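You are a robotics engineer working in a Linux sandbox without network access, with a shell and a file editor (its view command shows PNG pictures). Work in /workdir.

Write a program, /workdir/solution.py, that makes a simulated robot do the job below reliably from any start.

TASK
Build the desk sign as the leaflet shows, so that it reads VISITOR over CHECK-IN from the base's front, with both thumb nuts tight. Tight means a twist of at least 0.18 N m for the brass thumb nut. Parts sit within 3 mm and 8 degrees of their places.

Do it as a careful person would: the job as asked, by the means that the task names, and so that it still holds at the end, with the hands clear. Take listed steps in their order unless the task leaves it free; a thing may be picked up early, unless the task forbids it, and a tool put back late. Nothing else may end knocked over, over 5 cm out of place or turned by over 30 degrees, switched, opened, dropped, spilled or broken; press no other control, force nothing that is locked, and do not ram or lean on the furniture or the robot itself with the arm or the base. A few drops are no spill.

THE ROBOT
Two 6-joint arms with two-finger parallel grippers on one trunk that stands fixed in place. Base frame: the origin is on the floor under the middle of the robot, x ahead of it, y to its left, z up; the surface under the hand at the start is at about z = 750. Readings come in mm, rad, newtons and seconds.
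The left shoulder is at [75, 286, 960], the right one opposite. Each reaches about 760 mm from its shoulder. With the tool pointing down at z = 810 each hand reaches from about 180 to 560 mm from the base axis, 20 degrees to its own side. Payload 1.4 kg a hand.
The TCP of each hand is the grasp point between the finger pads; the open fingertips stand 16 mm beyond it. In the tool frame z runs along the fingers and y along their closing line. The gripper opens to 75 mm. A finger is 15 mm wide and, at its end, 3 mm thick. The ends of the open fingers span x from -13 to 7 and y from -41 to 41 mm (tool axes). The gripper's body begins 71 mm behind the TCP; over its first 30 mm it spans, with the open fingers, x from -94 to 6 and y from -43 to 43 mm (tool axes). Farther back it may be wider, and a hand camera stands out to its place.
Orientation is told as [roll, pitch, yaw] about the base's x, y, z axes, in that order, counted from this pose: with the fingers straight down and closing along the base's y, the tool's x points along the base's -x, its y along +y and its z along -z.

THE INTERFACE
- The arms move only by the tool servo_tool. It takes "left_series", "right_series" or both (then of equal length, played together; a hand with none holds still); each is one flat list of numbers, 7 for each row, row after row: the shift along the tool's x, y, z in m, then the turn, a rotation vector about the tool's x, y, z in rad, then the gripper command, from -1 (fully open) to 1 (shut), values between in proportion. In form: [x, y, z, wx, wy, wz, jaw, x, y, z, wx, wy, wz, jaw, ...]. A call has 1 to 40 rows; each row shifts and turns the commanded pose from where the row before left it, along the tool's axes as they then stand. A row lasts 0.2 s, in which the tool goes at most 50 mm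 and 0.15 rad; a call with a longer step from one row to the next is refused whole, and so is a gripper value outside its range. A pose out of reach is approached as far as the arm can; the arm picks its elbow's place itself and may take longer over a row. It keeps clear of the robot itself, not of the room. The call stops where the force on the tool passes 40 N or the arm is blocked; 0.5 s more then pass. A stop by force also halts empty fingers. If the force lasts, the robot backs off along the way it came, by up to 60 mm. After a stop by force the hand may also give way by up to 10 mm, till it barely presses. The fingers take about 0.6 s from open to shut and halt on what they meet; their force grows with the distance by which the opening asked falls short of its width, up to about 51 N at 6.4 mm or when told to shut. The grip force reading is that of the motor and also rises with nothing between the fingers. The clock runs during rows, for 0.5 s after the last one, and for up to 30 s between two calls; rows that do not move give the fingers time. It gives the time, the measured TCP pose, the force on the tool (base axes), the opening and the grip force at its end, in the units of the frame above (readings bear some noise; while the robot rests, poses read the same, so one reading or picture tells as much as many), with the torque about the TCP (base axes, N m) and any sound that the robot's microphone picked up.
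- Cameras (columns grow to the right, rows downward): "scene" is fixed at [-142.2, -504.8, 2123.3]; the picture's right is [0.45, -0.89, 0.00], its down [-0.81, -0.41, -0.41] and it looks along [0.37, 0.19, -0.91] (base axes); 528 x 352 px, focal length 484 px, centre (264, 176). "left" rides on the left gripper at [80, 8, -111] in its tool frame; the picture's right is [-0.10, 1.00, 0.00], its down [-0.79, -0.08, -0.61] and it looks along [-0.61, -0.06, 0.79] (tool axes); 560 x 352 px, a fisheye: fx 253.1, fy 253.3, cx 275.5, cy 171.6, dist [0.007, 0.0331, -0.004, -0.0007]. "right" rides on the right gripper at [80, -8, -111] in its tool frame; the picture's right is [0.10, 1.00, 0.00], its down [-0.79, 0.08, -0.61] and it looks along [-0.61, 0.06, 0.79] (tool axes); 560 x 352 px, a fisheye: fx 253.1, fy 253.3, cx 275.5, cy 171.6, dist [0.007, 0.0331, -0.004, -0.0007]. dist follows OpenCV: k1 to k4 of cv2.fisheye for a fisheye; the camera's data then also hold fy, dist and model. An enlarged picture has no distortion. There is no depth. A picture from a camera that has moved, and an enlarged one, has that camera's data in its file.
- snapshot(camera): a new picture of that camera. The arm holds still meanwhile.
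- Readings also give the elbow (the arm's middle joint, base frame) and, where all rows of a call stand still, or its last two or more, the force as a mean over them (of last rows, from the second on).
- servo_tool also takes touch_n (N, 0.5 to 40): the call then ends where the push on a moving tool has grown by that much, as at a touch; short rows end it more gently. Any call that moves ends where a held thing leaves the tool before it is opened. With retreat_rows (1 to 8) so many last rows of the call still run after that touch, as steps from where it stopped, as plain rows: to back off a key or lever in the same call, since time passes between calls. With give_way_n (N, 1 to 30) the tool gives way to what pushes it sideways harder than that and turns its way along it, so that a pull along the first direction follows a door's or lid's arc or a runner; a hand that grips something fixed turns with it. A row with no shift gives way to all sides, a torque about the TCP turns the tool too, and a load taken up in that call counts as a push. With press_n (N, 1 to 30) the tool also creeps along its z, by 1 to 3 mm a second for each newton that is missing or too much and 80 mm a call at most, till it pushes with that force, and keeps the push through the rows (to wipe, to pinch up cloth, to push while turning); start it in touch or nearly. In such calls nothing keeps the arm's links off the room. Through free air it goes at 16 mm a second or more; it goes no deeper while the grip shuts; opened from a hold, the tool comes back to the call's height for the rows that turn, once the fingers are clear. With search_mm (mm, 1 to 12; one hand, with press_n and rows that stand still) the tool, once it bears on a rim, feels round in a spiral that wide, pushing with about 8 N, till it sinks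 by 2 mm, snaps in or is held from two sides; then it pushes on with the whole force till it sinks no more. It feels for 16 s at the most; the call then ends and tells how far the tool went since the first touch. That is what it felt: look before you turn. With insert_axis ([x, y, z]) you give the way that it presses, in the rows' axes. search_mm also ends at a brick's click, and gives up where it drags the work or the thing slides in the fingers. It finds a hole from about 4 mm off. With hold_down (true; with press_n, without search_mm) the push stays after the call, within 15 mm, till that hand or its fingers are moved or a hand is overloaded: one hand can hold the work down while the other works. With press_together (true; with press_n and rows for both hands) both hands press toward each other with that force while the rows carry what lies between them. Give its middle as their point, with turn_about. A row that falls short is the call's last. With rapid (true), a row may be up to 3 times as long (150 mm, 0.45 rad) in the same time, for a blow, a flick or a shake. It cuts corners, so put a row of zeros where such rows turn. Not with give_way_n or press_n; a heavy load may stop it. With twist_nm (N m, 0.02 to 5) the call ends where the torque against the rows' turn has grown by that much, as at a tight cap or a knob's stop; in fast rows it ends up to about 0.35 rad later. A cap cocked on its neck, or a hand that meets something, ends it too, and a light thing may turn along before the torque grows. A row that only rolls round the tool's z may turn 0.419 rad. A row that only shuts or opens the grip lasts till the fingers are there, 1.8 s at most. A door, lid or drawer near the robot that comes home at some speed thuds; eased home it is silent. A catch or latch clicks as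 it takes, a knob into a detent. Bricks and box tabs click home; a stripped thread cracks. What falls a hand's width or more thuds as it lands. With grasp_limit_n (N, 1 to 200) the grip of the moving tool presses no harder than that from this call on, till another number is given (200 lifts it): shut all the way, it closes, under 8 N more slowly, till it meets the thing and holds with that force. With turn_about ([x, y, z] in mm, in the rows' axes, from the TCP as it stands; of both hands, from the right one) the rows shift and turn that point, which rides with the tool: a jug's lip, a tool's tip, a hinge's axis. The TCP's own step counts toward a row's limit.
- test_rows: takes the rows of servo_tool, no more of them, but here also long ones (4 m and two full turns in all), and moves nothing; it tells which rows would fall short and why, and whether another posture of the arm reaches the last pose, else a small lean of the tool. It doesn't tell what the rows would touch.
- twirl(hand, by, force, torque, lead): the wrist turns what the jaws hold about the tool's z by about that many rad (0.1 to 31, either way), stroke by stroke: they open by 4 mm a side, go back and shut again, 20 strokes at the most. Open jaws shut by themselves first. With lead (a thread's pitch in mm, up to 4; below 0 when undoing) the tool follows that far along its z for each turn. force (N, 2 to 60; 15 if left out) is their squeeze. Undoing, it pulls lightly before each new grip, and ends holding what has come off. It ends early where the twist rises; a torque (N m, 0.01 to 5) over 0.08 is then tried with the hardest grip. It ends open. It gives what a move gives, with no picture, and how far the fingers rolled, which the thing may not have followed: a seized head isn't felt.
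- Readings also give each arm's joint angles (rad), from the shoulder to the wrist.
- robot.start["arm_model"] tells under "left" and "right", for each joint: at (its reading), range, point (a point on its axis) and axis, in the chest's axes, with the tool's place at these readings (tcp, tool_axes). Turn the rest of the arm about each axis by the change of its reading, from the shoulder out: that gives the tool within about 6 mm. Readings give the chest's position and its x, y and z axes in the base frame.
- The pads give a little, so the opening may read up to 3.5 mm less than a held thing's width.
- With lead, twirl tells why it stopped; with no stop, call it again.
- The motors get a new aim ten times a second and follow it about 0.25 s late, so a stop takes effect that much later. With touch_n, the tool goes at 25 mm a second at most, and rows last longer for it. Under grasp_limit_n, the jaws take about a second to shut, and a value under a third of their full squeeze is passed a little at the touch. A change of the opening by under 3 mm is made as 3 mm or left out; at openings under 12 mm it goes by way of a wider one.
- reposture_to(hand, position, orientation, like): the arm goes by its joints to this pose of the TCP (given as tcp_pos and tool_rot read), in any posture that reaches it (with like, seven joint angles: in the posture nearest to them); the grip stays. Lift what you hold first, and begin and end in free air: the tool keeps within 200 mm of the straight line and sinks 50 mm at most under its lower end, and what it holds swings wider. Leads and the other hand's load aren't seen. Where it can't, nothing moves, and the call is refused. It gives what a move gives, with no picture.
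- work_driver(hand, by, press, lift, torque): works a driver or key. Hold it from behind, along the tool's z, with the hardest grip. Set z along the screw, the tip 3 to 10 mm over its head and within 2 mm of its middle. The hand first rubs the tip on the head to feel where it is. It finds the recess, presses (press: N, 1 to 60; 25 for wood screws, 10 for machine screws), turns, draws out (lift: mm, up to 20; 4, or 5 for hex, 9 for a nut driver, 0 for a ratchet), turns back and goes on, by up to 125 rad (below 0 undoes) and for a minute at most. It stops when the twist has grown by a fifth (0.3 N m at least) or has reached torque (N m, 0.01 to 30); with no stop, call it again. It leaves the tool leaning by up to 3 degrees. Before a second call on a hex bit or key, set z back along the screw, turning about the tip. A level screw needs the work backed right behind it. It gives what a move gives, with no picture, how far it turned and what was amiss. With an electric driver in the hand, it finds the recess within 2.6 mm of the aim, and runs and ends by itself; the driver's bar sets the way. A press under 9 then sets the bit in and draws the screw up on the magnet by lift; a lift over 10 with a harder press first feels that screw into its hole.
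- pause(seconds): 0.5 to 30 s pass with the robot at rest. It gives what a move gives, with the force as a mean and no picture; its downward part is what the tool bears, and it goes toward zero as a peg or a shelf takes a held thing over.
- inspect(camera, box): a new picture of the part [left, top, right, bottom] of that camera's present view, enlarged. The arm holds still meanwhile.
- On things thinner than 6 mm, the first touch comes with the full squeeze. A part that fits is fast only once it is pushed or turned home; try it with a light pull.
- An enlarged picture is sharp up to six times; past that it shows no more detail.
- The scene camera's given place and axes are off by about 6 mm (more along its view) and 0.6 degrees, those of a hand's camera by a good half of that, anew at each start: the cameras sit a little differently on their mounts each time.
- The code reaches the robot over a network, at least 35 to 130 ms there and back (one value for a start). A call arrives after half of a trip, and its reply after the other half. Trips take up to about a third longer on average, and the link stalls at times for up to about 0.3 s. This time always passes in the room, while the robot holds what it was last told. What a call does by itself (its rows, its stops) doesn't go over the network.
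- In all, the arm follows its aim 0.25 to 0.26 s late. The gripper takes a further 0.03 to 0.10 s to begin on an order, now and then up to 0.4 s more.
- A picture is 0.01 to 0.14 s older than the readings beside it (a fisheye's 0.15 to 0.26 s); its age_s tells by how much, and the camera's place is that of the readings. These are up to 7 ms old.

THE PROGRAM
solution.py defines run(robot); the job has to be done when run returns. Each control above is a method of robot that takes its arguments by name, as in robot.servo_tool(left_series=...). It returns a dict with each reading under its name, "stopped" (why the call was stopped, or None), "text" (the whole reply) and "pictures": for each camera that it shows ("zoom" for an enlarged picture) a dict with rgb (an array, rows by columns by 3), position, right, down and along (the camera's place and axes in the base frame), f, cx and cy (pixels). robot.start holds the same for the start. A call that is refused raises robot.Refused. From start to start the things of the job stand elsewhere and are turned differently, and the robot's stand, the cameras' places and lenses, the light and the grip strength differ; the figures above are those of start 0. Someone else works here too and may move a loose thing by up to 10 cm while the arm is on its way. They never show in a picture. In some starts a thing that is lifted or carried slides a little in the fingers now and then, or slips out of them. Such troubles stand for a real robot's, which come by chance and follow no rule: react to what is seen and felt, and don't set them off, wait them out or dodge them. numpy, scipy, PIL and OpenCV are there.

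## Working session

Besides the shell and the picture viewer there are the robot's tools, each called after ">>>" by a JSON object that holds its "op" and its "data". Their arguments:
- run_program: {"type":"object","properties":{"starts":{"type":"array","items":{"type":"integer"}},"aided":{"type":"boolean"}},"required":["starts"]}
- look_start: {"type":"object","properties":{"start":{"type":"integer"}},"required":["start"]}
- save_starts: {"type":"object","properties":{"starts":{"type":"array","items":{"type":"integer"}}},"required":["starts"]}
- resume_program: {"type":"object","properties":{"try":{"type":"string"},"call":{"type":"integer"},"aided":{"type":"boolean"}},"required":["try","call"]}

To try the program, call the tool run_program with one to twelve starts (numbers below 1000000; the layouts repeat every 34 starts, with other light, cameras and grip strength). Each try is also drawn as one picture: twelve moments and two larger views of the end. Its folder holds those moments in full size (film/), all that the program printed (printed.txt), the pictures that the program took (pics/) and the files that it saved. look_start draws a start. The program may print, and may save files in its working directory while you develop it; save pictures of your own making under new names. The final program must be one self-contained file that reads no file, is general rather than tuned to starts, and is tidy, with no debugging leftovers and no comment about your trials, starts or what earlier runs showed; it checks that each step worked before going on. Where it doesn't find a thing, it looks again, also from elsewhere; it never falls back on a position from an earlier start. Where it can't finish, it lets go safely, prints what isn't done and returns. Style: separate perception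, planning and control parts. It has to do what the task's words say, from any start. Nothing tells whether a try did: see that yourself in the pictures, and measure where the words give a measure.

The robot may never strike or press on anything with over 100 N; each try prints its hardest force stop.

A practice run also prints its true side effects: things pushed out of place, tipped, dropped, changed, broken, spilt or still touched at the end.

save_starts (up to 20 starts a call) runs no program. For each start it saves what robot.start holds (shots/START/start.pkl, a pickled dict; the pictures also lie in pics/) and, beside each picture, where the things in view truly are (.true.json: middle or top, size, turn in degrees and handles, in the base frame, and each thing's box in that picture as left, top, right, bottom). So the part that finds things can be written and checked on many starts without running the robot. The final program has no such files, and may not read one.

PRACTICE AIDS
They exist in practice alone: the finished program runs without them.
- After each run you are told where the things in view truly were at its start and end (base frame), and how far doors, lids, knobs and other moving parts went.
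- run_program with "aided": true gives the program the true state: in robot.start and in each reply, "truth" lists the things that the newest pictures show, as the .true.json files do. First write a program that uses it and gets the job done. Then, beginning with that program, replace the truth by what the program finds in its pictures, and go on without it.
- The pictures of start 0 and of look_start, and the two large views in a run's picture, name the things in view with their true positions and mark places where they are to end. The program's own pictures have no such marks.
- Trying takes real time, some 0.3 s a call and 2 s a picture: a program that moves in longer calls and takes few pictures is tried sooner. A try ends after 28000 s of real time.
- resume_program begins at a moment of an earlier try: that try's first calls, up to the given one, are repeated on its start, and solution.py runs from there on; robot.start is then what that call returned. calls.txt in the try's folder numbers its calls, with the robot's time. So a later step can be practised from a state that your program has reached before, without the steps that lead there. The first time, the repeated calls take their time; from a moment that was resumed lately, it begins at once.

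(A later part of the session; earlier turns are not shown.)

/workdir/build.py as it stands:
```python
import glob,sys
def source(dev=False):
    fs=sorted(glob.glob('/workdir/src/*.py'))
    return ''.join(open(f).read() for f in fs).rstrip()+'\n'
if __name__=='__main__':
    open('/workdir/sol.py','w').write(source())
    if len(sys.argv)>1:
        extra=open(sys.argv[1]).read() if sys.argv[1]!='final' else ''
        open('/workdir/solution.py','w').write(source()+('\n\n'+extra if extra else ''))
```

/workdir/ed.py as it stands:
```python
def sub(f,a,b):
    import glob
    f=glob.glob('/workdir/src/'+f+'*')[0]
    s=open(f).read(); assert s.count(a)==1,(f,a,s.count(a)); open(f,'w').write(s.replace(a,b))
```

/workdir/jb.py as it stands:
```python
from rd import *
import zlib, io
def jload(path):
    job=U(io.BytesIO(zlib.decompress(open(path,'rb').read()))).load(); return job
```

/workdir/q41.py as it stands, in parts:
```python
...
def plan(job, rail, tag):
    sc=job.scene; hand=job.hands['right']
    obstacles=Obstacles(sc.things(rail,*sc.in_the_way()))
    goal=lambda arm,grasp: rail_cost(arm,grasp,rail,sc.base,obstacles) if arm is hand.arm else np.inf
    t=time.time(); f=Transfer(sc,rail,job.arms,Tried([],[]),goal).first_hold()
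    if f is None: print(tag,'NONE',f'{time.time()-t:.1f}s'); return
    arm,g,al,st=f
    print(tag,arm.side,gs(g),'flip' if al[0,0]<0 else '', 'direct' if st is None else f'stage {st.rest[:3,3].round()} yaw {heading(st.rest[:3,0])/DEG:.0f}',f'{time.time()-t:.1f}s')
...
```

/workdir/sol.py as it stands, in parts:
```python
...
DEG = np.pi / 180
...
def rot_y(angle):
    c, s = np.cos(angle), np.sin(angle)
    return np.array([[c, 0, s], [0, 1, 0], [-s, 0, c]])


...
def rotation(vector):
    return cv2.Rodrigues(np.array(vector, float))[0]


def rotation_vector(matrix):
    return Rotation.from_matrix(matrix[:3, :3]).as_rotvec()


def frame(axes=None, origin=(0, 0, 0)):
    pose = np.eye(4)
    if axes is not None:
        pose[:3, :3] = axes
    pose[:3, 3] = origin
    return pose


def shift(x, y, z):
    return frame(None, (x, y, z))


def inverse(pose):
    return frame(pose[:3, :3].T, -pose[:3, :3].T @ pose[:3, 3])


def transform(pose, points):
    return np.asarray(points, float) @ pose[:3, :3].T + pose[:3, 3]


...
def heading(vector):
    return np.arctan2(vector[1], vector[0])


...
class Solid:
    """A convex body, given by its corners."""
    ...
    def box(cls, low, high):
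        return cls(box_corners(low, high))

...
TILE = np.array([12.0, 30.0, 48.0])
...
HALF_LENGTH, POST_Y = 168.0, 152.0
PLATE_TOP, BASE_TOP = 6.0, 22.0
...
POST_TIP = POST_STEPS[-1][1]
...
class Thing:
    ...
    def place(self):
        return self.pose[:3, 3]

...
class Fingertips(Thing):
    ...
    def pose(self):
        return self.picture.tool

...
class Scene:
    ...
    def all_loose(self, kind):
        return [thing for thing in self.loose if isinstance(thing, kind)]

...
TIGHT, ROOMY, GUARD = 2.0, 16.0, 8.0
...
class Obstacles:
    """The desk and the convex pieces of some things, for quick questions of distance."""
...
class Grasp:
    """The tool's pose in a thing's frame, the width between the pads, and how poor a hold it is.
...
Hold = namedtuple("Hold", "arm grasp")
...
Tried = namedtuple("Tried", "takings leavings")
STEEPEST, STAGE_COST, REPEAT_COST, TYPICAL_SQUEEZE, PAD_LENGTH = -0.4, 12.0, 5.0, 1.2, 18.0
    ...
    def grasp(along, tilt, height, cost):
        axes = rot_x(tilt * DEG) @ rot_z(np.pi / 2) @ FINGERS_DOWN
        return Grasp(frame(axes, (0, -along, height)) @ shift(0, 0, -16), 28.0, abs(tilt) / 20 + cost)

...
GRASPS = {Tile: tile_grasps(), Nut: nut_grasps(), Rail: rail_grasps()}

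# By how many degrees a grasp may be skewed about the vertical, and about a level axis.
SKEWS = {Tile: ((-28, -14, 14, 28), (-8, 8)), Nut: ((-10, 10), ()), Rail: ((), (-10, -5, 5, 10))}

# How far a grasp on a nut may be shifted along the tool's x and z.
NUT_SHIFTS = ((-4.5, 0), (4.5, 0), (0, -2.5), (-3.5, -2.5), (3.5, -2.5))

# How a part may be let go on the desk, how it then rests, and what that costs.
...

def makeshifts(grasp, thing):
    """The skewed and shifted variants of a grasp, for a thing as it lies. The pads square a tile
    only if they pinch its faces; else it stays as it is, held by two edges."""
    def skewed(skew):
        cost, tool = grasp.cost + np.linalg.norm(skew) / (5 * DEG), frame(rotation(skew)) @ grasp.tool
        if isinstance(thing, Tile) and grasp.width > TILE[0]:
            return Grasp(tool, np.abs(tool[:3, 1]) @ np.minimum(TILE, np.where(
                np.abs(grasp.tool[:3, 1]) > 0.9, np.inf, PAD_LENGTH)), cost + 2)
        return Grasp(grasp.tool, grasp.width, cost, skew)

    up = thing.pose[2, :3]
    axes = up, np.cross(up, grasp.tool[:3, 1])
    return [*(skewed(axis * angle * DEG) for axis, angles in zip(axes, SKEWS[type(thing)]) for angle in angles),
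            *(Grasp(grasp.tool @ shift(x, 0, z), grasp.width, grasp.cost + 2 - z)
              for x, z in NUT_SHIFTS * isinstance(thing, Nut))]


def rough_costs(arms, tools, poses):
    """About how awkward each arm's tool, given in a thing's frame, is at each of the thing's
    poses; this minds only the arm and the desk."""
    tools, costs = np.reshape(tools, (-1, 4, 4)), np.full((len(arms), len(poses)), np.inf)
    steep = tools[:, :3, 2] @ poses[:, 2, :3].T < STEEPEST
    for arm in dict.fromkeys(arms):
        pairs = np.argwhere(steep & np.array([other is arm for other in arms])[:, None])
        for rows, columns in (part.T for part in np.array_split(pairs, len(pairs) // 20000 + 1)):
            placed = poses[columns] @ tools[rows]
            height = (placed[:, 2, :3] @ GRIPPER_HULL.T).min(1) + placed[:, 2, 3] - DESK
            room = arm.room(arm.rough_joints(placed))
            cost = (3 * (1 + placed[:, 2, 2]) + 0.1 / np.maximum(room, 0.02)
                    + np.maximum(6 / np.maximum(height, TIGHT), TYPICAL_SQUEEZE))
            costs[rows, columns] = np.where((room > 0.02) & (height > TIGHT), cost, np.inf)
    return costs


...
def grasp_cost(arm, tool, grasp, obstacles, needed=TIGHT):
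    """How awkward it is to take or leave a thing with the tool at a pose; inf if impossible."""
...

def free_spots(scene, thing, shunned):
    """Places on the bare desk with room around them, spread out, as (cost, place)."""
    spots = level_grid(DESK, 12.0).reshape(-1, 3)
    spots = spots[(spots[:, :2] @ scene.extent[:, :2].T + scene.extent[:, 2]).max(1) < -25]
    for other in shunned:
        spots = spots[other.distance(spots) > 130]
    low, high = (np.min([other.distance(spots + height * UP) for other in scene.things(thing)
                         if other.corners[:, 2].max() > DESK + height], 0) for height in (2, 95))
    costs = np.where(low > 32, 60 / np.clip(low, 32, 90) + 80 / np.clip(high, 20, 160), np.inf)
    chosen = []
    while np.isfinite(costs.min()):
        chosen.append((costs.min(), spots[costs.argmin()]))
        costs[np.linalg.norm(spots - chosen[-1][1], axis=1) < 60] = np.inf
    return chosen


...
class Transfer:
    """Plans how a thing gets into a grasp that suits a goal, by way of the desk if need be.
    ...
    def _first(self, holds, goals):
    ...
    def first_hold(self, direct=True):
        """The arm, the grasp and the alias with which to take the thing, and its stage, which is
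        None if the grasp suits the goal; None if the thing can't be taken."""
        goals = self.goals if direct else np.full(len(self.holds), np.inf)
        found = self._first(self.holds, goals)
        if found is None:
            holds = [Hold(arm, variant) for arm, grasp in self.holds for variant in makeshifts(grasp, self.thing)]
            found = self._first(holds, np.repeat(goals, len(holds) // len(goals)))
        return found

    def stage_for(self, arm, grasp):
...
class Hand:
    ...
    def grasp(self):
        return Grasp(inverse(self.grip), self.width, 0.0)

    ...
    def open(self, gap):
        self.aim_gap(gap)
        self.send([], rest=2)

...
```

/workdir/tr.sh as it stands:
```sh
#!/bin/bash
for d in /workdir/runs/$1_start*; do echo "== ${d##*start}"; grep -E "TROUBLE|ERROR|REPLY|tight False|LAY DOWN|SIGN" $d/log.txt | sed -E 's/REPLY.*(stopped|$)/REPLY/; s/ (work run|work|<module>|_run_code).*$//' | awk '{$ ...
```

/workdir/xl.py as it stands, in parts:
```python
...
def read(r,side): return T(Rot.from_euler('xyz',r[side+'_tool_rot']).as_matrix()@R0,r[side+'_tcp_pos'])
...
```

```bash
cd /workdir && grep -n "^def \|^class " src/50_find.py; sed -n '/^def nut_guesses/,/^def find_loose/p' src/50_find.py; sed -n '/^class Base/,$p' src/30_shapes.py
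```

```text
11:def level_grid(height, step, low=WORK_LOW, high=WORK_HIGH):
17:def poll(pictures, name, points, far=480.0, things=()):
30:def shades(pictures, points, far):
40:def match_pattern(evidence, grid, pattern, yaws, apart, count):
61:def wood_strips(pictures, half_width, height, yaws):
76:def find_base(pictures):
91:def rail_strips(pictures, base):
97:def find_rails(pictures, base):
109:def best_fit(thing, starts, pictures, others, least):
121:def find_stray_rail(rail, pictures, base, others):
129:def find_on_posts(thing, pictures, base, others):
152:def find_trays(pictures):
167:def find_leaflet(pictures, base):
196:def settled(pose, within=5 * DEG):
206:def coloured_spots(pictures, colour, known, heights):
227:class Hull:
260:def tile_guesses(hull, spot, plain):
278:def nut_guesses(hull, spot, plain):
293:def fit_at(kind, pictures, spot, others, plain=False, wobble=None):
310:def find_loose(kind, pictures, others, plain=False, least=0.3, wobble=None, heights=LOW_SPOTS):
324:def grounded(thing):
330:def resting(thing):
341:def sight_all(pictures, things, reach, others=()):
346:def calibrate_arm(arm, pictures):
def nut_guesses(hull, spot, plain):
    """Likely poses of a nut: upright, and with its axis in other directions."""
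    inside = np.r_[circle(10.5, 6, 10), circle(10.5, -1, 10), circle(5, 3, 5), circle(7, -6, 8)]
    shell = np.r_[circle(16, 6, 12), circle(16, -1, 12), circle(7, 11, 6), circle(13, -7, 8),
                  circle(6, -11, 5)]
    random, count, guesses = np.random.default_rng(0), 200, []
    turns = [rot_z(yaw * DEG) @ rot_y(tilt * DEG)
             for tilt in (45, 90, 135) for yaw in range(0, 360, 45)] + [rot_y(np.pi)]
    for turn in [np.eye(3), *turns * (not plain)]:
        origins = np.c_[spot[:2] + random.uniform(-9, 9, (count, 2)), hull.floor + random.uniform(8, 32, count)]
        pose = hull.best_pose(inside, shell, np.tile(turn, (count, 1, 1)), origins, np.r_[0, 0, 0, 2, 2, 2])
        guesses.append((*pose, FREE if guesses else LEVEL))
    return guesses[:1] + sorted(guesses[1:], key=lambda g: -g[0])[:12]


def fit_at(kind, pictures, spot, others, plain=False, wobble=None):
    """The tile or nut at a spot, with how well it agrees; the plainest pose that fits wins."""
    guess = tile_guesses if kind is Tile else nut_guesses
    guesses = guess(Hull(pictures, kind.colour, spot), spot, plain)
    top, best = max(guess[0] for guess in guesses), (0.0, None)
    for number, (score, pose, spread) in enumerate(guesses):
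        if score < max(0.25, top - 0.25 if number else 0):
            continue
        thing = kind(pose)
        fit = refine(thing, pictures, others, (4, 2.5, 2), spread, wobble=wobble)
        if fit > best[0] + (0.06 if spread is FREE and best[1] and settled(best[1].pose)[1] else 0):
            best = fit, thing
        if best[0] > 0.78:
            break
    return best


def find_loose(kind, pictures, others, plain=False, least=0.3, wobble=None, heights=LOW_SPOTS):
class Base(Thing):
    """Its origin is on the desk, under the middle of the row of slots."""

    radius = 230.0
    posts = [(0.0, -POST_Y), (0.0, POST_Y)]
    strip = ((-20, -HALF_LENGTH, PLATE_TOP), (20, HALF_LENGTH, BASE_TOP))
    solids = (Solid.box(*strip), Solid.box((-45, -172, 0), (45, 172, PLATE_TOP)),
              *(Solid.cylinder(radius, BASE_TOP, top, post)
                for post in posts for radius, top in POST_STEPS))
    bulk = (*solids, *(Solid.cylinder(6, BASE_TOP, POST_TIP, post) for post in posts))
    row, height = LOWER_ROW, BASE_TOP
    rims = slot_rims(len(row), height)

    def outline(self, eye):
        parts = box_outline(eye, *self.strip, WARM, 8.0) + self.rims
        for post in self.posts:
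            bottom = BASE_TOP
            for radius, top in POST_STEPS:
                parts += cylinder_outline(eye, radius, bottom, top - 1, post, WARM)
                bottom = top
        return join_edges(parts)


class Rail(Thing):
    """Its origin is the middle of its underside."""

    radius, colour, row, steadiness = 170.0, "wood", UPPER_ROW, 0.004
    core = np.c_[np.tile((-9, 9), 12), np.linspace(-160, 160, 24), np.full(24, 9)]
    aliases = [np.eye(4), frame(rot_z(np.pi))]

    def __init__(self, pose, slotted):
        super().__init__(pose)
        self.slotted, self.name = slotted, "the slotted rail" if slotted else "the top rail"
        self.seat = POST_STEPS[0 if slotted else 1][1]
        self.height, self.hole = (14.0, 6.65) if slotted else (10.0, 3.75)
        self.bounds = ((-14, -HALF_LENGTH, 0), (14, HALF_LENGTH, self.height))
        self.solids = (Solid.box(*self.bounds),)
        self.rims = [ring_edge(self.hole, self.height, post, BRIGHT, True) for post in Base.posts]
        if slotted:
            self.rims += slot_rims(len(self.row), self.height)

    def outline(self, eye):
        return join_edges(box_outline(eye, *self.bounds, WARM, 8.0) + self.rims)


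class Fingertips(Thing):
    """The open fingers as their own camera sees them; they tell how it is mounted."""

    def __init__(self, picture):
        self.picture = picture

    @property
    def pose(self):
        return self.picture.tool

    def outline(self, eye):
        parts = []
        for s in (-1, 1):
            parts += [line_edge((6.9, s * 40.15, 12), (7, s * 43.65, -8), (0, -s, 0), DARK, 2, 0),
                      line_edge((7, s * 46.8, -18), (7, s * 57.7, -44), (0, -s, 0), DARK, 2.8, 0),
                      line_edge((-14.2, s * 37.5, 6), (-30.2, s * 37.5, -18), (0, s, 0), DARK, 2.8, 0),
                      line_edge((5.9, s * 38.5, 16), (5.9, s * 39.3, 16), (0, 0, -1), DARK, 0.25, 0)]
        return join_edges(parts)


FINGER_SECTIONS = ((16, -8, 3), (-10, -26, 6.5), (-48, -58, 22), (-60, -94, 23))


@functools.lru_cache(maxsize=None)
def gripper_solids(gap):
    """The fingers and the body, in the tool's frame."""
    def slab(z, back, thickness, side):
        return [(x, side * (gap / 2 + t), z) for x in (back, 7) for t in (0, thickness)]

    fingers = [Solid(slab(*lower, side) + slab(*upper, side))
               for side in (-1, 1) for lower, upper in zip(FINGER_SECTIONS, FINGER_SECTIONS[1:])]
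    width = max(43, gap / 2 + 23)
    return fingers + [Solid.box((-94, -width, -101), (7, width, -60)),
                      Solid.cylinder(32, -200, -101, (-44, 0))]


def arc(centre, radii, start, end):
    angles = np.linspace(start, end, 24) * DEG
    return list(np.c_[np.cos(angles), np.sin(angles)] * radii + centre)


STROKES = {
    "-": [[(-5, 0), (5, 0)]],
    "C": [arc((1, 0), (8.3, 11.7), 35, 325)],
    "E": [[(7, 11.5), (-6.5, 11.5), (-6.5, -11.5), (7, -11.5)], [(-6.5, 0), (4.5, 0)]],
    "H": [[(-7.3, 11.5), (-7.3, -11.5)], [(7.3, 11.5), (7.3, -11.5)], [(-7.3, 0), (7.3, 0)]],
    "I": [[(0, 11.5), (0, -11.5)]],
    "K": [[(-6.5, 11.5), (-6.5, -11.5)], [(7.3, 11.5), (-6.5, -2)], [(-2, 2), (7.5, -11.5)]],
    "N": [[(-7.3, -11.5), (-7.3, 11.5), (7.3, -11.5), (7.3, 11.5)]],
    "O": [arc((0, 0), (8.3, 11.7), 0, 360)],
    "R": [[(-6, -11.5), (-6, 11.5), *arc((1, 5.7), 5.8, 90, -90), (-6, 0)], [(0, 0), (7, -11.5)]],
    "S": [arc((0, 5.8), (6.5, 5.8), 25, 270) + arc((0, -5.8), (6.5, 5.8), 90, -155)],
    "T": [[(-8, 11.5), (8, 11.5)], [(0, 11.5), (0, -11.5)]],
    "V": [[(-8.3, 11.5), (0, -11.5), (8.3, 11.5)]],
}
SAME_UPSIDE_DOWN = "-HINOS"
```

```bash
cd /workdir && cp -r src src_old9 && cat ed.py && python - <<'E'
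from ed import sub
sub('75','''# By how many degrees a grasp may be skewed about the vertical, and about a level axis.
SKEWS = {Tile: ((-28, -14, 14, 28), (-8, 8)), Nut: ((-10, 10), ()), Rail: ((), (-10, -5, 5, 10))}

# How far a grasp on a nut may be shifted along the tool's x and z.
NUT_SHIFTS = ((-4.5, 0), (4.5, 0), (0, -2.5), (-3.5, -2.5), (3.5, -2.5))
''','''# Liberties that may be taken with a grasp: degrees of skew about the vertical and about a level
# axis, degrees of roll about the closing line, and shifts along the tool's x and z.
SMALL_LIBERTIES = {
    Tile: [*((swing, 0, 0, 0, 0) for swing in (-28, -14, 14, 28)), (0, -8, 0, 0, 0), (0, 8, 0, 0, 0)],
    Nut: [(0, 0, 0, 0, -2.5), *(change for s in (-1, 1) for change in (
        (10 * s, 0, 0, 0, 0), (0, 0, 0, 4.5 * s, 0), (0, 0, 0, 3.5 * s, -2.5)))],
    Rail: [(0, lean, 0, 0, 0) for lean in (-10, -5, 5, 10)]}
LIBERTY_RANGES = {Tile: ((-32, -14, -5, -2, 0), (32, 14, 5, 2, 3)), Nut: ((-10, -8, -5, -5, -2.5), (10, 8, 5, 5, 0)),
                  Rail: ((-5, -12, -10, -5, 0), (5, 12, 10, 5, 2))}
''')
s=open('src/75_grasps.py').read()
a=s.index('def makeshifts('); b=s.index('def rough_costs(')
s=s[:a]+'''def makeshift(grasp, thing, liberties):
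    """A variant of a grasp, for a thing as it lies. The pads square a tile only if they pinch its
    faces; else it stays as it is, held by two edges, and the pads have to reach past its middle."""
    swing, lean, roll, x, z = liberties
    up, closing = thing.pose[2, :3], grasp.tool[:3, 1]
    skew = (swing * up + lean * np.cross(up, closing)) * DEG
    tool = grasp.tool @ frame(rot_y(roll * DEG), (x, 0, 16 + z)) @ shift(0, 0, -16)
    cost = grasp.cost + np.linalg.norm(skew) / (5 * DEG) + np.hypot(x / 2.2, 1.7 * min(z, 0))
    if not isinstance(thing, Tile) or grasp.width == TILE[0]:
        return Grasp(tool, grasp.width, cost, skew)
    tool = frame(rotation(skew)) @ tool
    middles = transform(inverse(tool), np.outer(np.linspace(-0.4, 0.4, 15) * (np.abs(up) @ TILE), up))
    holds = np.any((np.abs(middles[:, 0]) < 5) & (middles[:, 2] < 11))
    width = np.abs(tool[:3, 1]) @ np.where(np.abs(closing) > 0.9, TILE, np.minimum(TILE, PAD_LENGTH))
    return Grasp(tool, width, cost + 2 if holds else np.inf)


'''+s[b:]
open('src/75_grasps.py','w').write(s)
sub('75','''        found = self._first(self.holds, goals)
        if found is None:
            holds = [Hold(arm, variant) for arm, grasp in self.holds for variant in makeshifts(grasp, self.thing)]
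            found = self._first(holds, np.repeat(goals, len(holds) // len(goals)))
        return found
''','''        return next(filter(None, itertools.starmap(self._first, self._offers(goals))), None)

    def _offers(self, goals):
        """Ever poorer sets of holds, each with how well they suit the goal: the plain ones, those
        with small liberties, and those with liberties at random, which lead to a stage."""
        thing, dice = self.thing, np.random.default_rng(len(self.tried.takings))
        small = SMALL_LIBERTIES[type(thing)]
        yield self.holds, goals
        yield ([Hold(arm, makeshift(grasp, thing, liberties)) for arm, grasp in self.holds for liberties in small],
               np.repeat(goals, len(small)))
        for _ in range(4):
            holds = [Hold(arm, makeshift(grasp, thing, liberties)) for arm, grasp in self.holds
                     for liberties in dice.uniform(*LIBERTY_RANGES[type(thing)], (8, 5))]
            yield holds, np.full(len(holds), np.inf)
''')
sub('75','''def free_spots(''','''def is_shut_in(thing, scene, arms):
    """Whether no plain grasp would get at a loose thing with room to spare once the sign stands."""
    obstacles = Obstacles([*scene.fixtures, scene.base, Sign(scene.base.pose)])
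    holds, poses = list(itertools.product(arms, GRASPS[type(thing)])), thing.pose @ np.array(thing.aliases)
    rough = rough_costs([arm for arm, _ in holds], [grasp.tool for _, grasp in holds], poses)
    tries = ((*holds[row], poses[column]) for row, column in np.argwhere(np.isfinite(rough)))
    return all(grasp_cost(arm, pose @ grasp.tool, grasp, obstacles, 2 * TIGHT) == np.inf for arm, grasp, pose in tries)


def free_spots(''')
sub('30','''class Rail(Thing):''','''class Sign(Thing):
    """The room that the finished sign takes, in the frame of its base."""

    solids = (Solid.box((-14, -HALF_LENGTH, BASE_TOP), (14, HALF_LENGTH, POST_TIP + 3)),)


class Rail(Thing):''')
E
python build.py; cat > q46.py <<'E'
from jb import *
from sol import *
import time
def gs(g): return f"w{g.width:.0f} c{g.cost:.1f}"
def first(job,t,goal=None,shunned=()):
    t0=time.time(); plan=Transfer(job.scene,t,job.arms,Tried([],[]),goal,shunned); f=plan.first_hold()
    if f is None: print('   none',round(time.time()-t0,1)); return
    arm,g,al,st=f; tool=t.pose@al@g.entry
    print('   ',arm.side,gs(g),'z',tool[:3,2].round(2),'y',tool[:3,1].round(2),'tip',(transform(tool,(0,0,16))-t.place).round(),'skew',(rotation_vector(g.entry@inverse(g.tool))/DEG).round(),'cost',round(grasp_cost(arm,tool,g,plan.obstacles),1),'stage',st and (st.rest[:3,3].round(),st.rest[2,:3].round(1)),round(time.time()-t0,1))
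if __name__=='__main__':
  job=jload(sys.argv[1])
  if len(sys.argv)>2:
    p=np.array(list(map(float,sys.argv[2:4]))); t=min(job.scene.loose,key=lambda t:np.linalg.norm(t.place[:2]-p)); print(t.pose.round(2)); first(job,t)
  else:
    for t in job.scene.loose:
        if not isinstance(t,Rail):
            t0=time.time()
            if is_shut_in(t,job.scene,job.arms): print(t.name,t.place.round(),t.pose[2,:3].round(2),round(time.time()-t0,1)); first(job,t,None,[job.scene.base])
E
for s in 97 100 95; do echo $s; python q46.py runs/041_start$s/job0046.pkl; done; python q46.py runs/041_start97/job0535.pkl 186 -322
```

```text
def sub(f,a,b):
    import glob
    f=glob.glob('/workdir/src/'+f+'*')[0]
    s=open(f).read(); assert s.count(a)==1,(f,a,s.count(a)); open(f,'w').write(s.replace(a,b))
97
a tile [ 186. -322.  774.] [-0.  0.  1.] 0.2
    left w12 c7.9 z [-0.46 -0.7  -0.55] y [ 0.87 -0.48 -0.12] tip [ 4.  2. 17.] skew [  0.  -7. -23.] cost 4.4 stage (array([496.,  88., 765.]), array([ 0., -1.,  0.])) 8.4
100
95
[[  -1.     -0.09   -0.    186.67]
 [   0.09   -1.      0.   -321.61]
 [  -0.      0.      1.    774.  ]
 [   0.      0.      0.      1.  ]]
    left w12 c3.7 z [-0.3  -0.77 -0.56] y [ 0.95 -0.23 -0.2 ] tip [ 0. -7.  8.] skew [  0. -12.  -8.] cost 3.4 stage (array([ 220., -272.,  774.]), array([0., 0., 1.])) 9.8
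```

```bash
cd /workdir && python - <<'E'
from q46 import *
for s,p in ((100,(690,-668)),(95,(297,-66))):
    job=jload(f'runs/041_start{s}/job0046.pkl')
    print(s,len(job.scene.all_loose(Tile)),len(job.scene.all_loose(Nut)),job.scene.base.pose[:3,3].round(),heading(job.scene.base.pose[:3,0])/DEG)
    t=min(job.scene.loose,key=lambda t:np.linalg.norm(t.place[:2]-p)); print(t.name,t.pose.round(2)); first(job,t)
E
grep -n "690\|70[0-9]\.\|TROUBLE\|Trouble" runs/041_start100/log.txt | cut -c1-200 | head -20; ./tr.sh 041 | head -60
```

```text
100 15 2 [ 408. -299.  750.] -0.12814152517119545
a tile [[  -0.68   -0.09   -0.72  696.3 ]
 [  -0.16   -0.95    0.27 -670.14]
 [  -0.71    0.29    0.64  782.14]
 [   0.      0.      0.      1.  ]]
    right w12 c0.7 z [ 0.7  -0.43 -0.58] y [0.68 0.16 0.71] tip [-5. 10.  2.] skew [0. 0. 0.] cost 3.4 stage (array([ 268., -488.,  774.]), array([0., 0., 1.])) 0.2
95 15 2 [ 309. -251.  750.] 0.025983923966768078
a thumb nut [[ -0.28  -0.96   0.01 297.84]
 [  0.73  -0.2    0.65 -71.24]
 [ -0.62   0.19   0.76 761.82]
 [  0.     0.     0.     1.  ]]
    right w25 c1.0 z [-0.11 -0.36 -0.93] y [-0.96 -0.2   0.19] tip [-0.  0. -1.] skew [0. 0. 0.] cost 2.7 stage (array([ 196., -596.,  758.]), array([0., 0., 1.])) 0.8
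208:  700.0 #343   seat 0.3  [ 0.2 -2.1 -8.2]
209:  702.2 #344   seat 0.0  [ 1.2 -0.6 -7.2]
251:  804.8 #401 TROUBLE the sign is not seen where it should be Base@[ 408 -299  750] < expected rise is_down <genexpr> put_rail
257:  968.9 #496  now ['Rail@[ 502 -300  764]', 'TileT@[405 111 774]', 'TileR@[666  47 774]', 'Tile@[ 696 -670  782]', 'TileV@[337 -97 774]', 'TileI@[ 245 -659  774]', 'TileS@[524  52 779]', 'TileI@[ 
393: 1373.7 #679 TROUBLE a tile can't be made out Tile@[ 690 -671  774] < study tile_with put_tile work run
395: 1380.2 #682  search Tile [ 690.09 -670.62  774.  ]
401: 1407.7 #690   confirm TileO@[ 688 -667  774] fit 0.81 [ 0.  -0.   3.4  0.   1.6 -0.4] OK 1
402: 1421.8 #697 TROUBLE a tile is not between the fingers None < take pick handle advance fetch put_tile
408: 1445.7 #707 TROUBLE there is no way to take a tile TileO@[ 700 -684  774] < advance fetch put_tile work run <module>
414: 1472.0 #716 TROUBLE there is no way to take a tile TileO@[ 701 -684  774] < advance fetch put_tile work run <module>
416: 1482.1 #719  search Tile [ 700.6  -684.27  774.11]
420: 1496.5 #725 TROUBLE there is no way to take a tile TileO@[ 700 -682  774] < advance fetch put_tile work run <module>
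422: 1505.1 #728  search Tile [ 700.19 -681.91  774.12]
426: 1519.9 #734 TROUBLE there is no way to take a tile TileO@[ 700 -682  774] < advance fetch put_tile work run <module>
428: 1530.6 #737  search Tile [ 700.29 -682.17  774.  ]
432: 1545.2 #743 TROUBLE there is no way to take a tile TileO@[ 700 -682  774] < advance fetch put_tile work run <module>
441: 1583.5 #760   study Tile@[ 698 -682  774] [ 706.7 -684.2  774. ] z[0. 0. 1.] yaw29 -> [ 698.2 -682.4  774. ] z[ 0. -0.  1.] yaw3 fit 0.82
443: 1586.2 #762 TROUBLE there is no way to take a tile TileO@[ 698 -682  774] < advance fetch put_tile work run <module>
== 100
 #401 TROUBLE the sign is not seen where it should be Base@[ 408 -299 750] < expected rise is_down <genexpr> put_rail
 #450 SIGN [ 0. -0. 0.1 -0.2 0.1 0. ]
 #679 TROUBLE a tile can't be made out Tile@[ 690 -671 774] < study tile_with put_tile
 #697 TROUBLE a tile is not between the fingers None < take pick handle advance fetch put_tile
 #707 TROUBLE there is no way to take a tile TileO@[ 700 -684 774] < advance fetch put_tile
 #716 TROUBLE there is no way to take a tile TileO@[ 701 -684 774] < advance fetch put_tile
 #725 TROUBLE there is no way to take a tile TileO@[ 700 -682 774] < advance fetch put_tile
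 #734 TROUBLE there is no way to take a tile TileO@[ 700 -682 774] < advance fetch put_tile
 #743 TROUBLE there is no way to take a tile TileO@[ 700 -682 774] < advance fetch put_tile
 #762 TROUBLE there is no way to take a tile TileO@[ 698 -682 774] < advance fetch put_tile
== 101
 #304 TROUBLE a tile is not where it was None < pick handle advance fetch put_tile
== 69
 #900 TROUBLE the nut is not on its post Nut@[409 -48 893] < regrip run_down run tighten_nut
== 72
 #522 TROUBLE the fingers don't get around a tile None < pick handle advance fetch put_tile
 #763 TROUBLE a thumb nut can't be made out Nut@[ 365 -557 773] < study handle advance fetch start_nut
 #881 tight False
 #903 tight False
== 92
 #531 TROUBLE the tile has turned in the fingers None < choose_side run put_tile
 #742 TROUBLE a thumb nut can't be made out Nut@[ 387 -546 771] < study handle advance fetch start_nut
 #871 tight False
== 93
 #502 TROUBLE the tile has turned in the fingers None < choose_side run put_tile
== 94
 #901 tight False
 #947 tight False
 #979 tight False
 #1001 tight False
 #1067 tight False
 #1111 tight False
== 95
 #899 TROUBLE there is no way to take a thumb nut Nut@[301 -66 764] < advance fetch start_nut
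 #916 TROUBLE there is no way to take a thumb nut Nut@[297 -66 761] < advance fetch start_nut
 #933 TROUBLE there is no way to take a thumb nut Nut@[300 -65 764] < advance fetch start_nut
 #950 TROUBLE there is no way to take a thumb nut Nut@[297 -66 761] < advance fetch start_nut
 #977 TROUBLE the fingers don't get around a thumb nut None < pick handle advance fetch start_nut
 #994 TROUBLE there is no way to take a thumb nut Nut@[298 -67 761] < advance fetch start_nut
 #1011 TROUBLE there is no way to take a thumb nut Nut@[297 -65 764] < advance fetch start_nut
 #1042 TROUBLE a thumb nut is not seen in the hand None < find_in_hand _fih find_held pick handle advance fetch
 #1063 TROUBLE there is no way to take a thumb nut Nut@[300 -65 761] < advance fetch start_nut
== 96
 #930 tight False
== 97
 #323 TROUBLE there is no way to take a tile TileI@[ 186 -322 774] < advance fetch put_tile
 #523 TROUBLE there is no way to take a tile TileI@[ 187 -321 774] < advance fetch put_tile
 #535 TROUBLE there is no way to take a tile TileI@[ 187 -322 774] < advance fetch put_tile
 #546 TROUBLE there is no way to take a tile TileI@[ 186 -322 774] < advance fetch put_tile
 #557 TROUBLE there is no way to take a tile TileI@[ 186 -322 774] < advance fetch put_tile
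 #568 TROUBLE there is no way to take a tile TileI@[ 186 -322 774] < advance fetch put_tile
 #579 TROUBLE there is no way to take a tile TileI@[ 186 -322 774] < advance fetch put_tile
 #590 TROUBLE there is no way to take a tile TileI@[ 187 -322 774] < advance fetch put_tile
 #601 TROUBLE there is no way to take a tile TileI@[ 187 -321 774] < advance fetch put_tile
== 98
== 99
 #936 tight False
 #986 tight False
```

```bash
cd /workdir && python q46.py runs/041_start100/job0697.pkl 690 -668; python q46.py runs/041_start100/job0707.pkl 690 -668; grep -n "study" runs/041_start95/log.txt | cut -c1-220; ls runs/041_start95/ | grep -v "^d\|^job" | tr '\n' ' '; grep -n "study" devlog.py; sed -n '/^class Hull/,/^def tile_guesses/p;/^def tile_guesses/,/^def nut_guesses/p;/^def find_loose/,/^def sight_all/p' src/50_find.py
```

```text
[[   0.98   -0.2    -0.    687.87]
 [   0.2     0.98   -0.   -667.02]
 [   0.     -0.      1.    773.59]
 [   0.      0.      0.      1.  ]]
    right w12 c9.8 z [ 0.65 -0.59 -0.49] y [0.74 0.63 0.23] tip [-4. -2. 18.] skew [  0. -14.  28.] cost 3.2 stage (array([ 640., -656.,  774.]), array([0., 0., 1.])) 5.4
[[   0.98   -0.19   -0.    699.77]
 [   0.19    0.98   -0.   -683.56]
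 [   0.      0.      1.    774.  ]
 [   0.      0.      0.      1.  ]]
   none 15.6
408: 1328.9 #666   study Tile@[555 144 774] [555.8 145.9 774. ] z[-0. -0.  1.] yaw-168 -> [554.5 144.2 774. ] z[-0. -0.  1.] yaw-168 fit 0.79
471: 1511.9 #762   study Nut@[ 275 -484  770] [ 273.6 -483.2  770.5] z[ 0. -0.  1.] yaw14 -> [ 274.7 -483.9  770. ] z[-0. -0.  1.] yaw14 fit 0.84
539: 1882.2 #899   study Nut@[301 -66 764] [297.8 -71.2 761.8] z[-0.62  0.19  0.76] yaw111 -> [301.5 -66.4 764.1] z[-0.66  0.   -0.75] yaw40 fit 0.57
545: 1932.4 #916   study Nut@[297 -66 761] [299.4 -66.5 758. ] z[-0. -0.  1.] yaw-3 -> [297.3 -66.  761.1] z[-0.28  0.   -0.96] yaw88 fit 0.87
551: 1981.2 #933   study Nut@[300 -65 764] [298.5 -66.7 758. ] z[-0. -0.  1.] yaw7 -> [300.2 -64.9 764.4] z[-0.72  0.   -0.69] yaw47 fit 0.57
557: 2033.8 #950   study Nut@[297 -66 761] [298.7 -69.1 760.5] z[-0.37  0.11  0.92] yaw103 -> [297.1 -65.9 761.1] z[-0.28  0.   -0.96] yaw87 fit 0.86
563: 2080.6 #967   study Nut@[299 -65 764] [299.3 -63.8 762.7] z[-1.    0.07 -0.03] yaw-89 -> [298.7 -64.5 764.5] z[-0.75  0.   -0.66] yaw91 fit 0.60
572: 2140.6 #994   study Nut@[298 -67 761] [299.1 -66.7 758. ] z[ 0. -0.  1.] yaw1 -> [298.3 -66.6 761.4] z[-0.3   0.   -0.95] yaw90 fit 0.80
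578: 2187.7 #1011   study Nut@[297 -65 764] [299.2 -66.2 758. ] z[-0. -0.  1.] yaw12 -> [296.8 -65.5 764. ] z[-0.64  0.   -0.76] yaw131 fit 0.56
584: 2234.5 #1028   study Nut@[299 -64 764] [299.4 -68.1 761. ] z[-0.49  0.2   0.85] yaw108 -> [299.1 -64.4 764.5] z[-0.74  0.   -0.67] yaw91 fit 0.61
593: 2307.5 #1063   study Nut@[300 -65 761] [300.8 -62.4 763.4] z[-0.98 -0.14 -0.11] yaw-91 -> [299.6 -64.5 761. ] z[-0.27  0.   -0.96] yaw89 fit 0.83
calls.txt film film.png k0073_confirm.pkl k0078_hand.pkl k0081_hand.pkl k0090_confirm.pkl k0098_hand.pkl k0101_hand.pkl k0106_hand.pkl k0117_confirm.pkl k0123_hand.pkl k0125_hand.pkl k0133_confirm.pkl k0138_hand.pkl k0142_hand.pkl k0146_hand.pkl k0159_confirm.pkl k0167_hand.pkl k0169_hand.pkl k0179_confirm.pkl k0187_hand.pkl k0189_hand.pkl k0193_hand.pkl k0198_hand.pkl k0200_hand.pkl k0205_hand.pkl k0217_confirm.pkl k0223_hand.pkl k0225_hand.pkl k0232_confirm.pkl k0239_hand.pkl k0242_hand.pkl k0246_hand.pkl k0256_confirm.pkl k0265_hand.pkl k0267_hand.pkl k0272_hand.pkl k0283_confirm.pkl k0288_hand.pkl k0290_hand.pkl k0299_confirm.pkl k0304_hand.pkl k0306_hand.pkl k0311_hand.pkl k0322_confirm.pkl k0330_hand.pkl k0333_hand.pkl k0335_hand.pkl k0339_hand.pkl k0344_hand.pkl k0346_hand.pkl k0351_hand.pkl k0361_confirm.pkl k0367_hand.pkl k0370_hand.pkl k0374_hand.pkl k0394_confirm.pkl k0402_hand.pkl k0405_hand.pkl k0440_rise.pkl k0442_rise.pkl k0444_confirm.pkl k0452_hand.pkl k0454_hand.pkl k0462_confirm.pkl k0471_hand.pkl k0473_hand.pkl k0477_hand.pkl k0488_confirm.pkl k0495_hand.pkl k0497_hand.pkl k0502_hand.pkl k0514_confirm.pkl k0521_hand.pkl k0523_hand.pkl k0527_hand.pkl k0532_hand.pkl k0534_hand.pkl k0538_hand.pkl k0549_confirm.pkl k0556_hand.pkl k0558_hand.pkl k0566_confirm.pkl k0573_hand.pkl k0577_hand.pkl k0581_hand.pkl k0592_confirm.pkl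 k0600_hand.pkl k0602_hand.pkl k0604_hand.pkl k0608_hand.pkl k0618_confirm.pkl k0627_hand.pkl k0630_hand.pkl k0638_confirm.pkl k0644_hand.pkl k0646_hand.pkl k0651_hand.pkl k0666_study.pkl k0668_confirm.pkl k0677_hand.pkl k0679_hand.pkl k0690_confirm.pkl k0699_hand.pkl k0701_hand.pkl k0703_hand.pkl k0708_hand.pkl k0727_confirm.pkl k0737_hand.pkl k0740_hand.pkl k0754_rise.pkl k0756_rise.pkl k0762_study.pkl k0764_confirm.pkl k0770_hand.pkl k0773_hand.pkl k0893_rise.pkl k0899_study.pkl k0910_update.pkl k0916_study.pkl k0927_update.pkl k0933_study.pkl k0944_update.pkl k0950_study.pkl k0961_update.pkl k0967_study.pkl k0969_confirm.pkl k0988_update.pkl k0994_study.pkl k1005_update.pkl k1011_study.pkl k1022_update.pkl k1028_study.pkl k1030_confirm.pkl k1034_confirm.pkl k1042_hand.pkl k1057_update.pkl k1063_study.pkl log.txt pics printed.txt solution.py survey0.pkl 86:wrap(Worker, 'study', lambda s, t: t.pose, lambda r, c, s, t: log('  study', nm(t), pz(c), '->', pz(t.pose), f'fit {FIT[0]:.2f}'))
91:wrap(globals(), 'fit_at', lambda k, p, s, o, plain=False, wobble=None: keep('study', k, s, o, *p) if len(p) < 4 and p and p[0].distortion is None else None, lambda r, *a, **k: FIT.__setitem__(0, r[0]))
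class Hull:
    """The volume around a spot that has a colour in all pictures."""

    STEP = 2.5

    def __init__(self, pictures, colour, spot):
        self.floor = DESK + STOREY * (spot[2] - DESK > STOREY)
        self.low = np.r_[spot[:2] - 50, self.floor - 10]
        heights = np.arange(self.low[2], spot[2] + 55, self.STEP)
        volume = np.stack([level_grid(z, self.STEP, self.low, self.low + 101) for z in heights], 2)
        self.share = np.clip((poll(pictures, colour, volume, 520.0)[1] - 0.4) / 0.5, 0, 1)

    def fill(self, inside, shell, axes, origins):
        """For many poses, how well a shape's inner points are in and its outer points are out."""
        points = np.einsum("nij,pj->inp", axes, np.r_[inside, shell]) + origins.T[:, :, None]
        values = ndimage.map_coordinates(self.share, (points - self.low[:, None, None]) / self.STEP,
                                         order=1)
        sunk = np.maximum(self.floor + 1 - points[2, :, :len(inside)].min(1), 0)
        return values[:, :len(inside)].mean(1) - 0.7 * values[:, len(inside):].mean(1) - 0.05 * sunk

    def best_pose(self, inside, shell, axes, origins, spread):
        """Improve the best of these poses by random steps; gives its score and the pose."""
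        random = np.random.default_rng(0)
        for scale in (1, 0.8, 0.6, 0.4, 0.25):
            parents = np.repeat(np.argsort(-self.fill(inside, shell, axes, origins))[:5], 30)
            steps = random.normal(0, scale, (len(parents), 6)) * spread
            steps[::30] = 0
            axes = Rotation.from_rotvec(steps[:, :3]).as_matrix() @ axes[parents]
            origins = origins[parents] + steps[:, 3:]
        scores = self.fill(inside, shell, axes, origins)
        return scores.max(), frame(axes[scores.argmax()], origins[scores.argmax()])


def tile_guesses(hull, spot, plain):
def tile_guesses(hull, spot, plain):
    """Likely poses of a tile: standing, on its side, flat, and leaning."""
    lattice = np.array(list(itertools.product((-1, 0, 1), (-1, -0.4, 0.4, 1), (-1, -0.5, 0, 0.5, 1))))
    inside = lattice * (TILE / 2 - 2)
    shell = np.concatenate([np.where(np.arange(3) == k, lattice * (TILE / 2 + 3.5), inside)[
        np.abs(lattice[:, k]) == 1] for k in range(3)])
    random, count, level, leaning = np.random.default_rng(0), 500, [], []
    rests = [(np.eye(3), 26), (np.eye(3), 37), (np.eye(3), 46), (rot_x(np.pi / 2), 17), (rot_x(np.pi / 2), 27),
             (rot_y(np.pi / 2), 6), (rot_y(np.pi / 2), 17), (rot_y(np.pi / 2), 27)]
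    for rest, height in rests[:1 if plain else None]:
        axes = Rotation.from_euler("z", random.uniform(0, np.pi, count)).as_matrix() @ rest
        origins = np.c_[spot[:2] + random.uniform(-13, 13, (count, 2)), np.full(count, hull.floor + height)]
        level.append((*hull.best_pose(inside, shell, axes, origins, np.r_[0, 0, 0.15, 2.5, 2.5, 0]), LEVEL))
        if not plain and height < 30:
            leaning.append((*hull.best_pose(inside, shell, axes, origins, np.r_[[0.2] * 3, [3.0] * 3]), FREE))
    return level[:1] + sorted(level[1:], key=lambda g: -g[0]) + sorted(leaning, key=lambda g: -g[0])


def nut_guesses(hull, spot, plain):
def find_loose(kind, pictures, others, plain=False, least=0.3, wobble=None, heights=LOW_SPOTS):
    """The tiles, or the nuts, that the pictures show besides those among the other things."""
    found = []
    known = [t for t in others if isinstance(t, (kind, Leaflet)) or (kind is Nut and isinstance(t, Base))]
    pictures = [picture.blind_to([t for t in others if isinstance(t, kind)]) for picture in pictures]
    for spot in coloured_spots(pictures, kind.colour, known, heights):
        if any(thing.distance(spot) < 3 for thing in found):
            continue
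        fit, thing = fit_at(kind, pictures, spot, [*others, *found], plain, wobble)
        if fit > least and all(t.distance(thing.place) > 3 for t in [*found, *known]):
            found.append(thing)
    return found


def grounded(thing):
    """A thing's pose, moved onto the desk if it seems to lie in it or just over it."""
    lift = thing.corners[:, 2].min() - DESK
    return raised(thing.pose, -lift) if lift < 2 else thing.pose


def resting(thing):
    """What is expected of a thing's pose: level if it nearly is so, on the desk if near it."""
    pose, level = settled(thing.pose, 4 * DEG)
    if not level:
        return thing.pose, FREE
    lift = pose[2, 3] - DESK - (np.abs(pose[2, :3]) @ TILE / 2 if isinstance(thing, Tile) else 0)
    if isinstance(thing, Base) or (isinstance(thing, Tile) and abs(lift) < 2):
        return raised(pose, -lift), ON_LEVEL
    return pose, LEVEL


def sight_all(pictures, things, reach, others=()):
```

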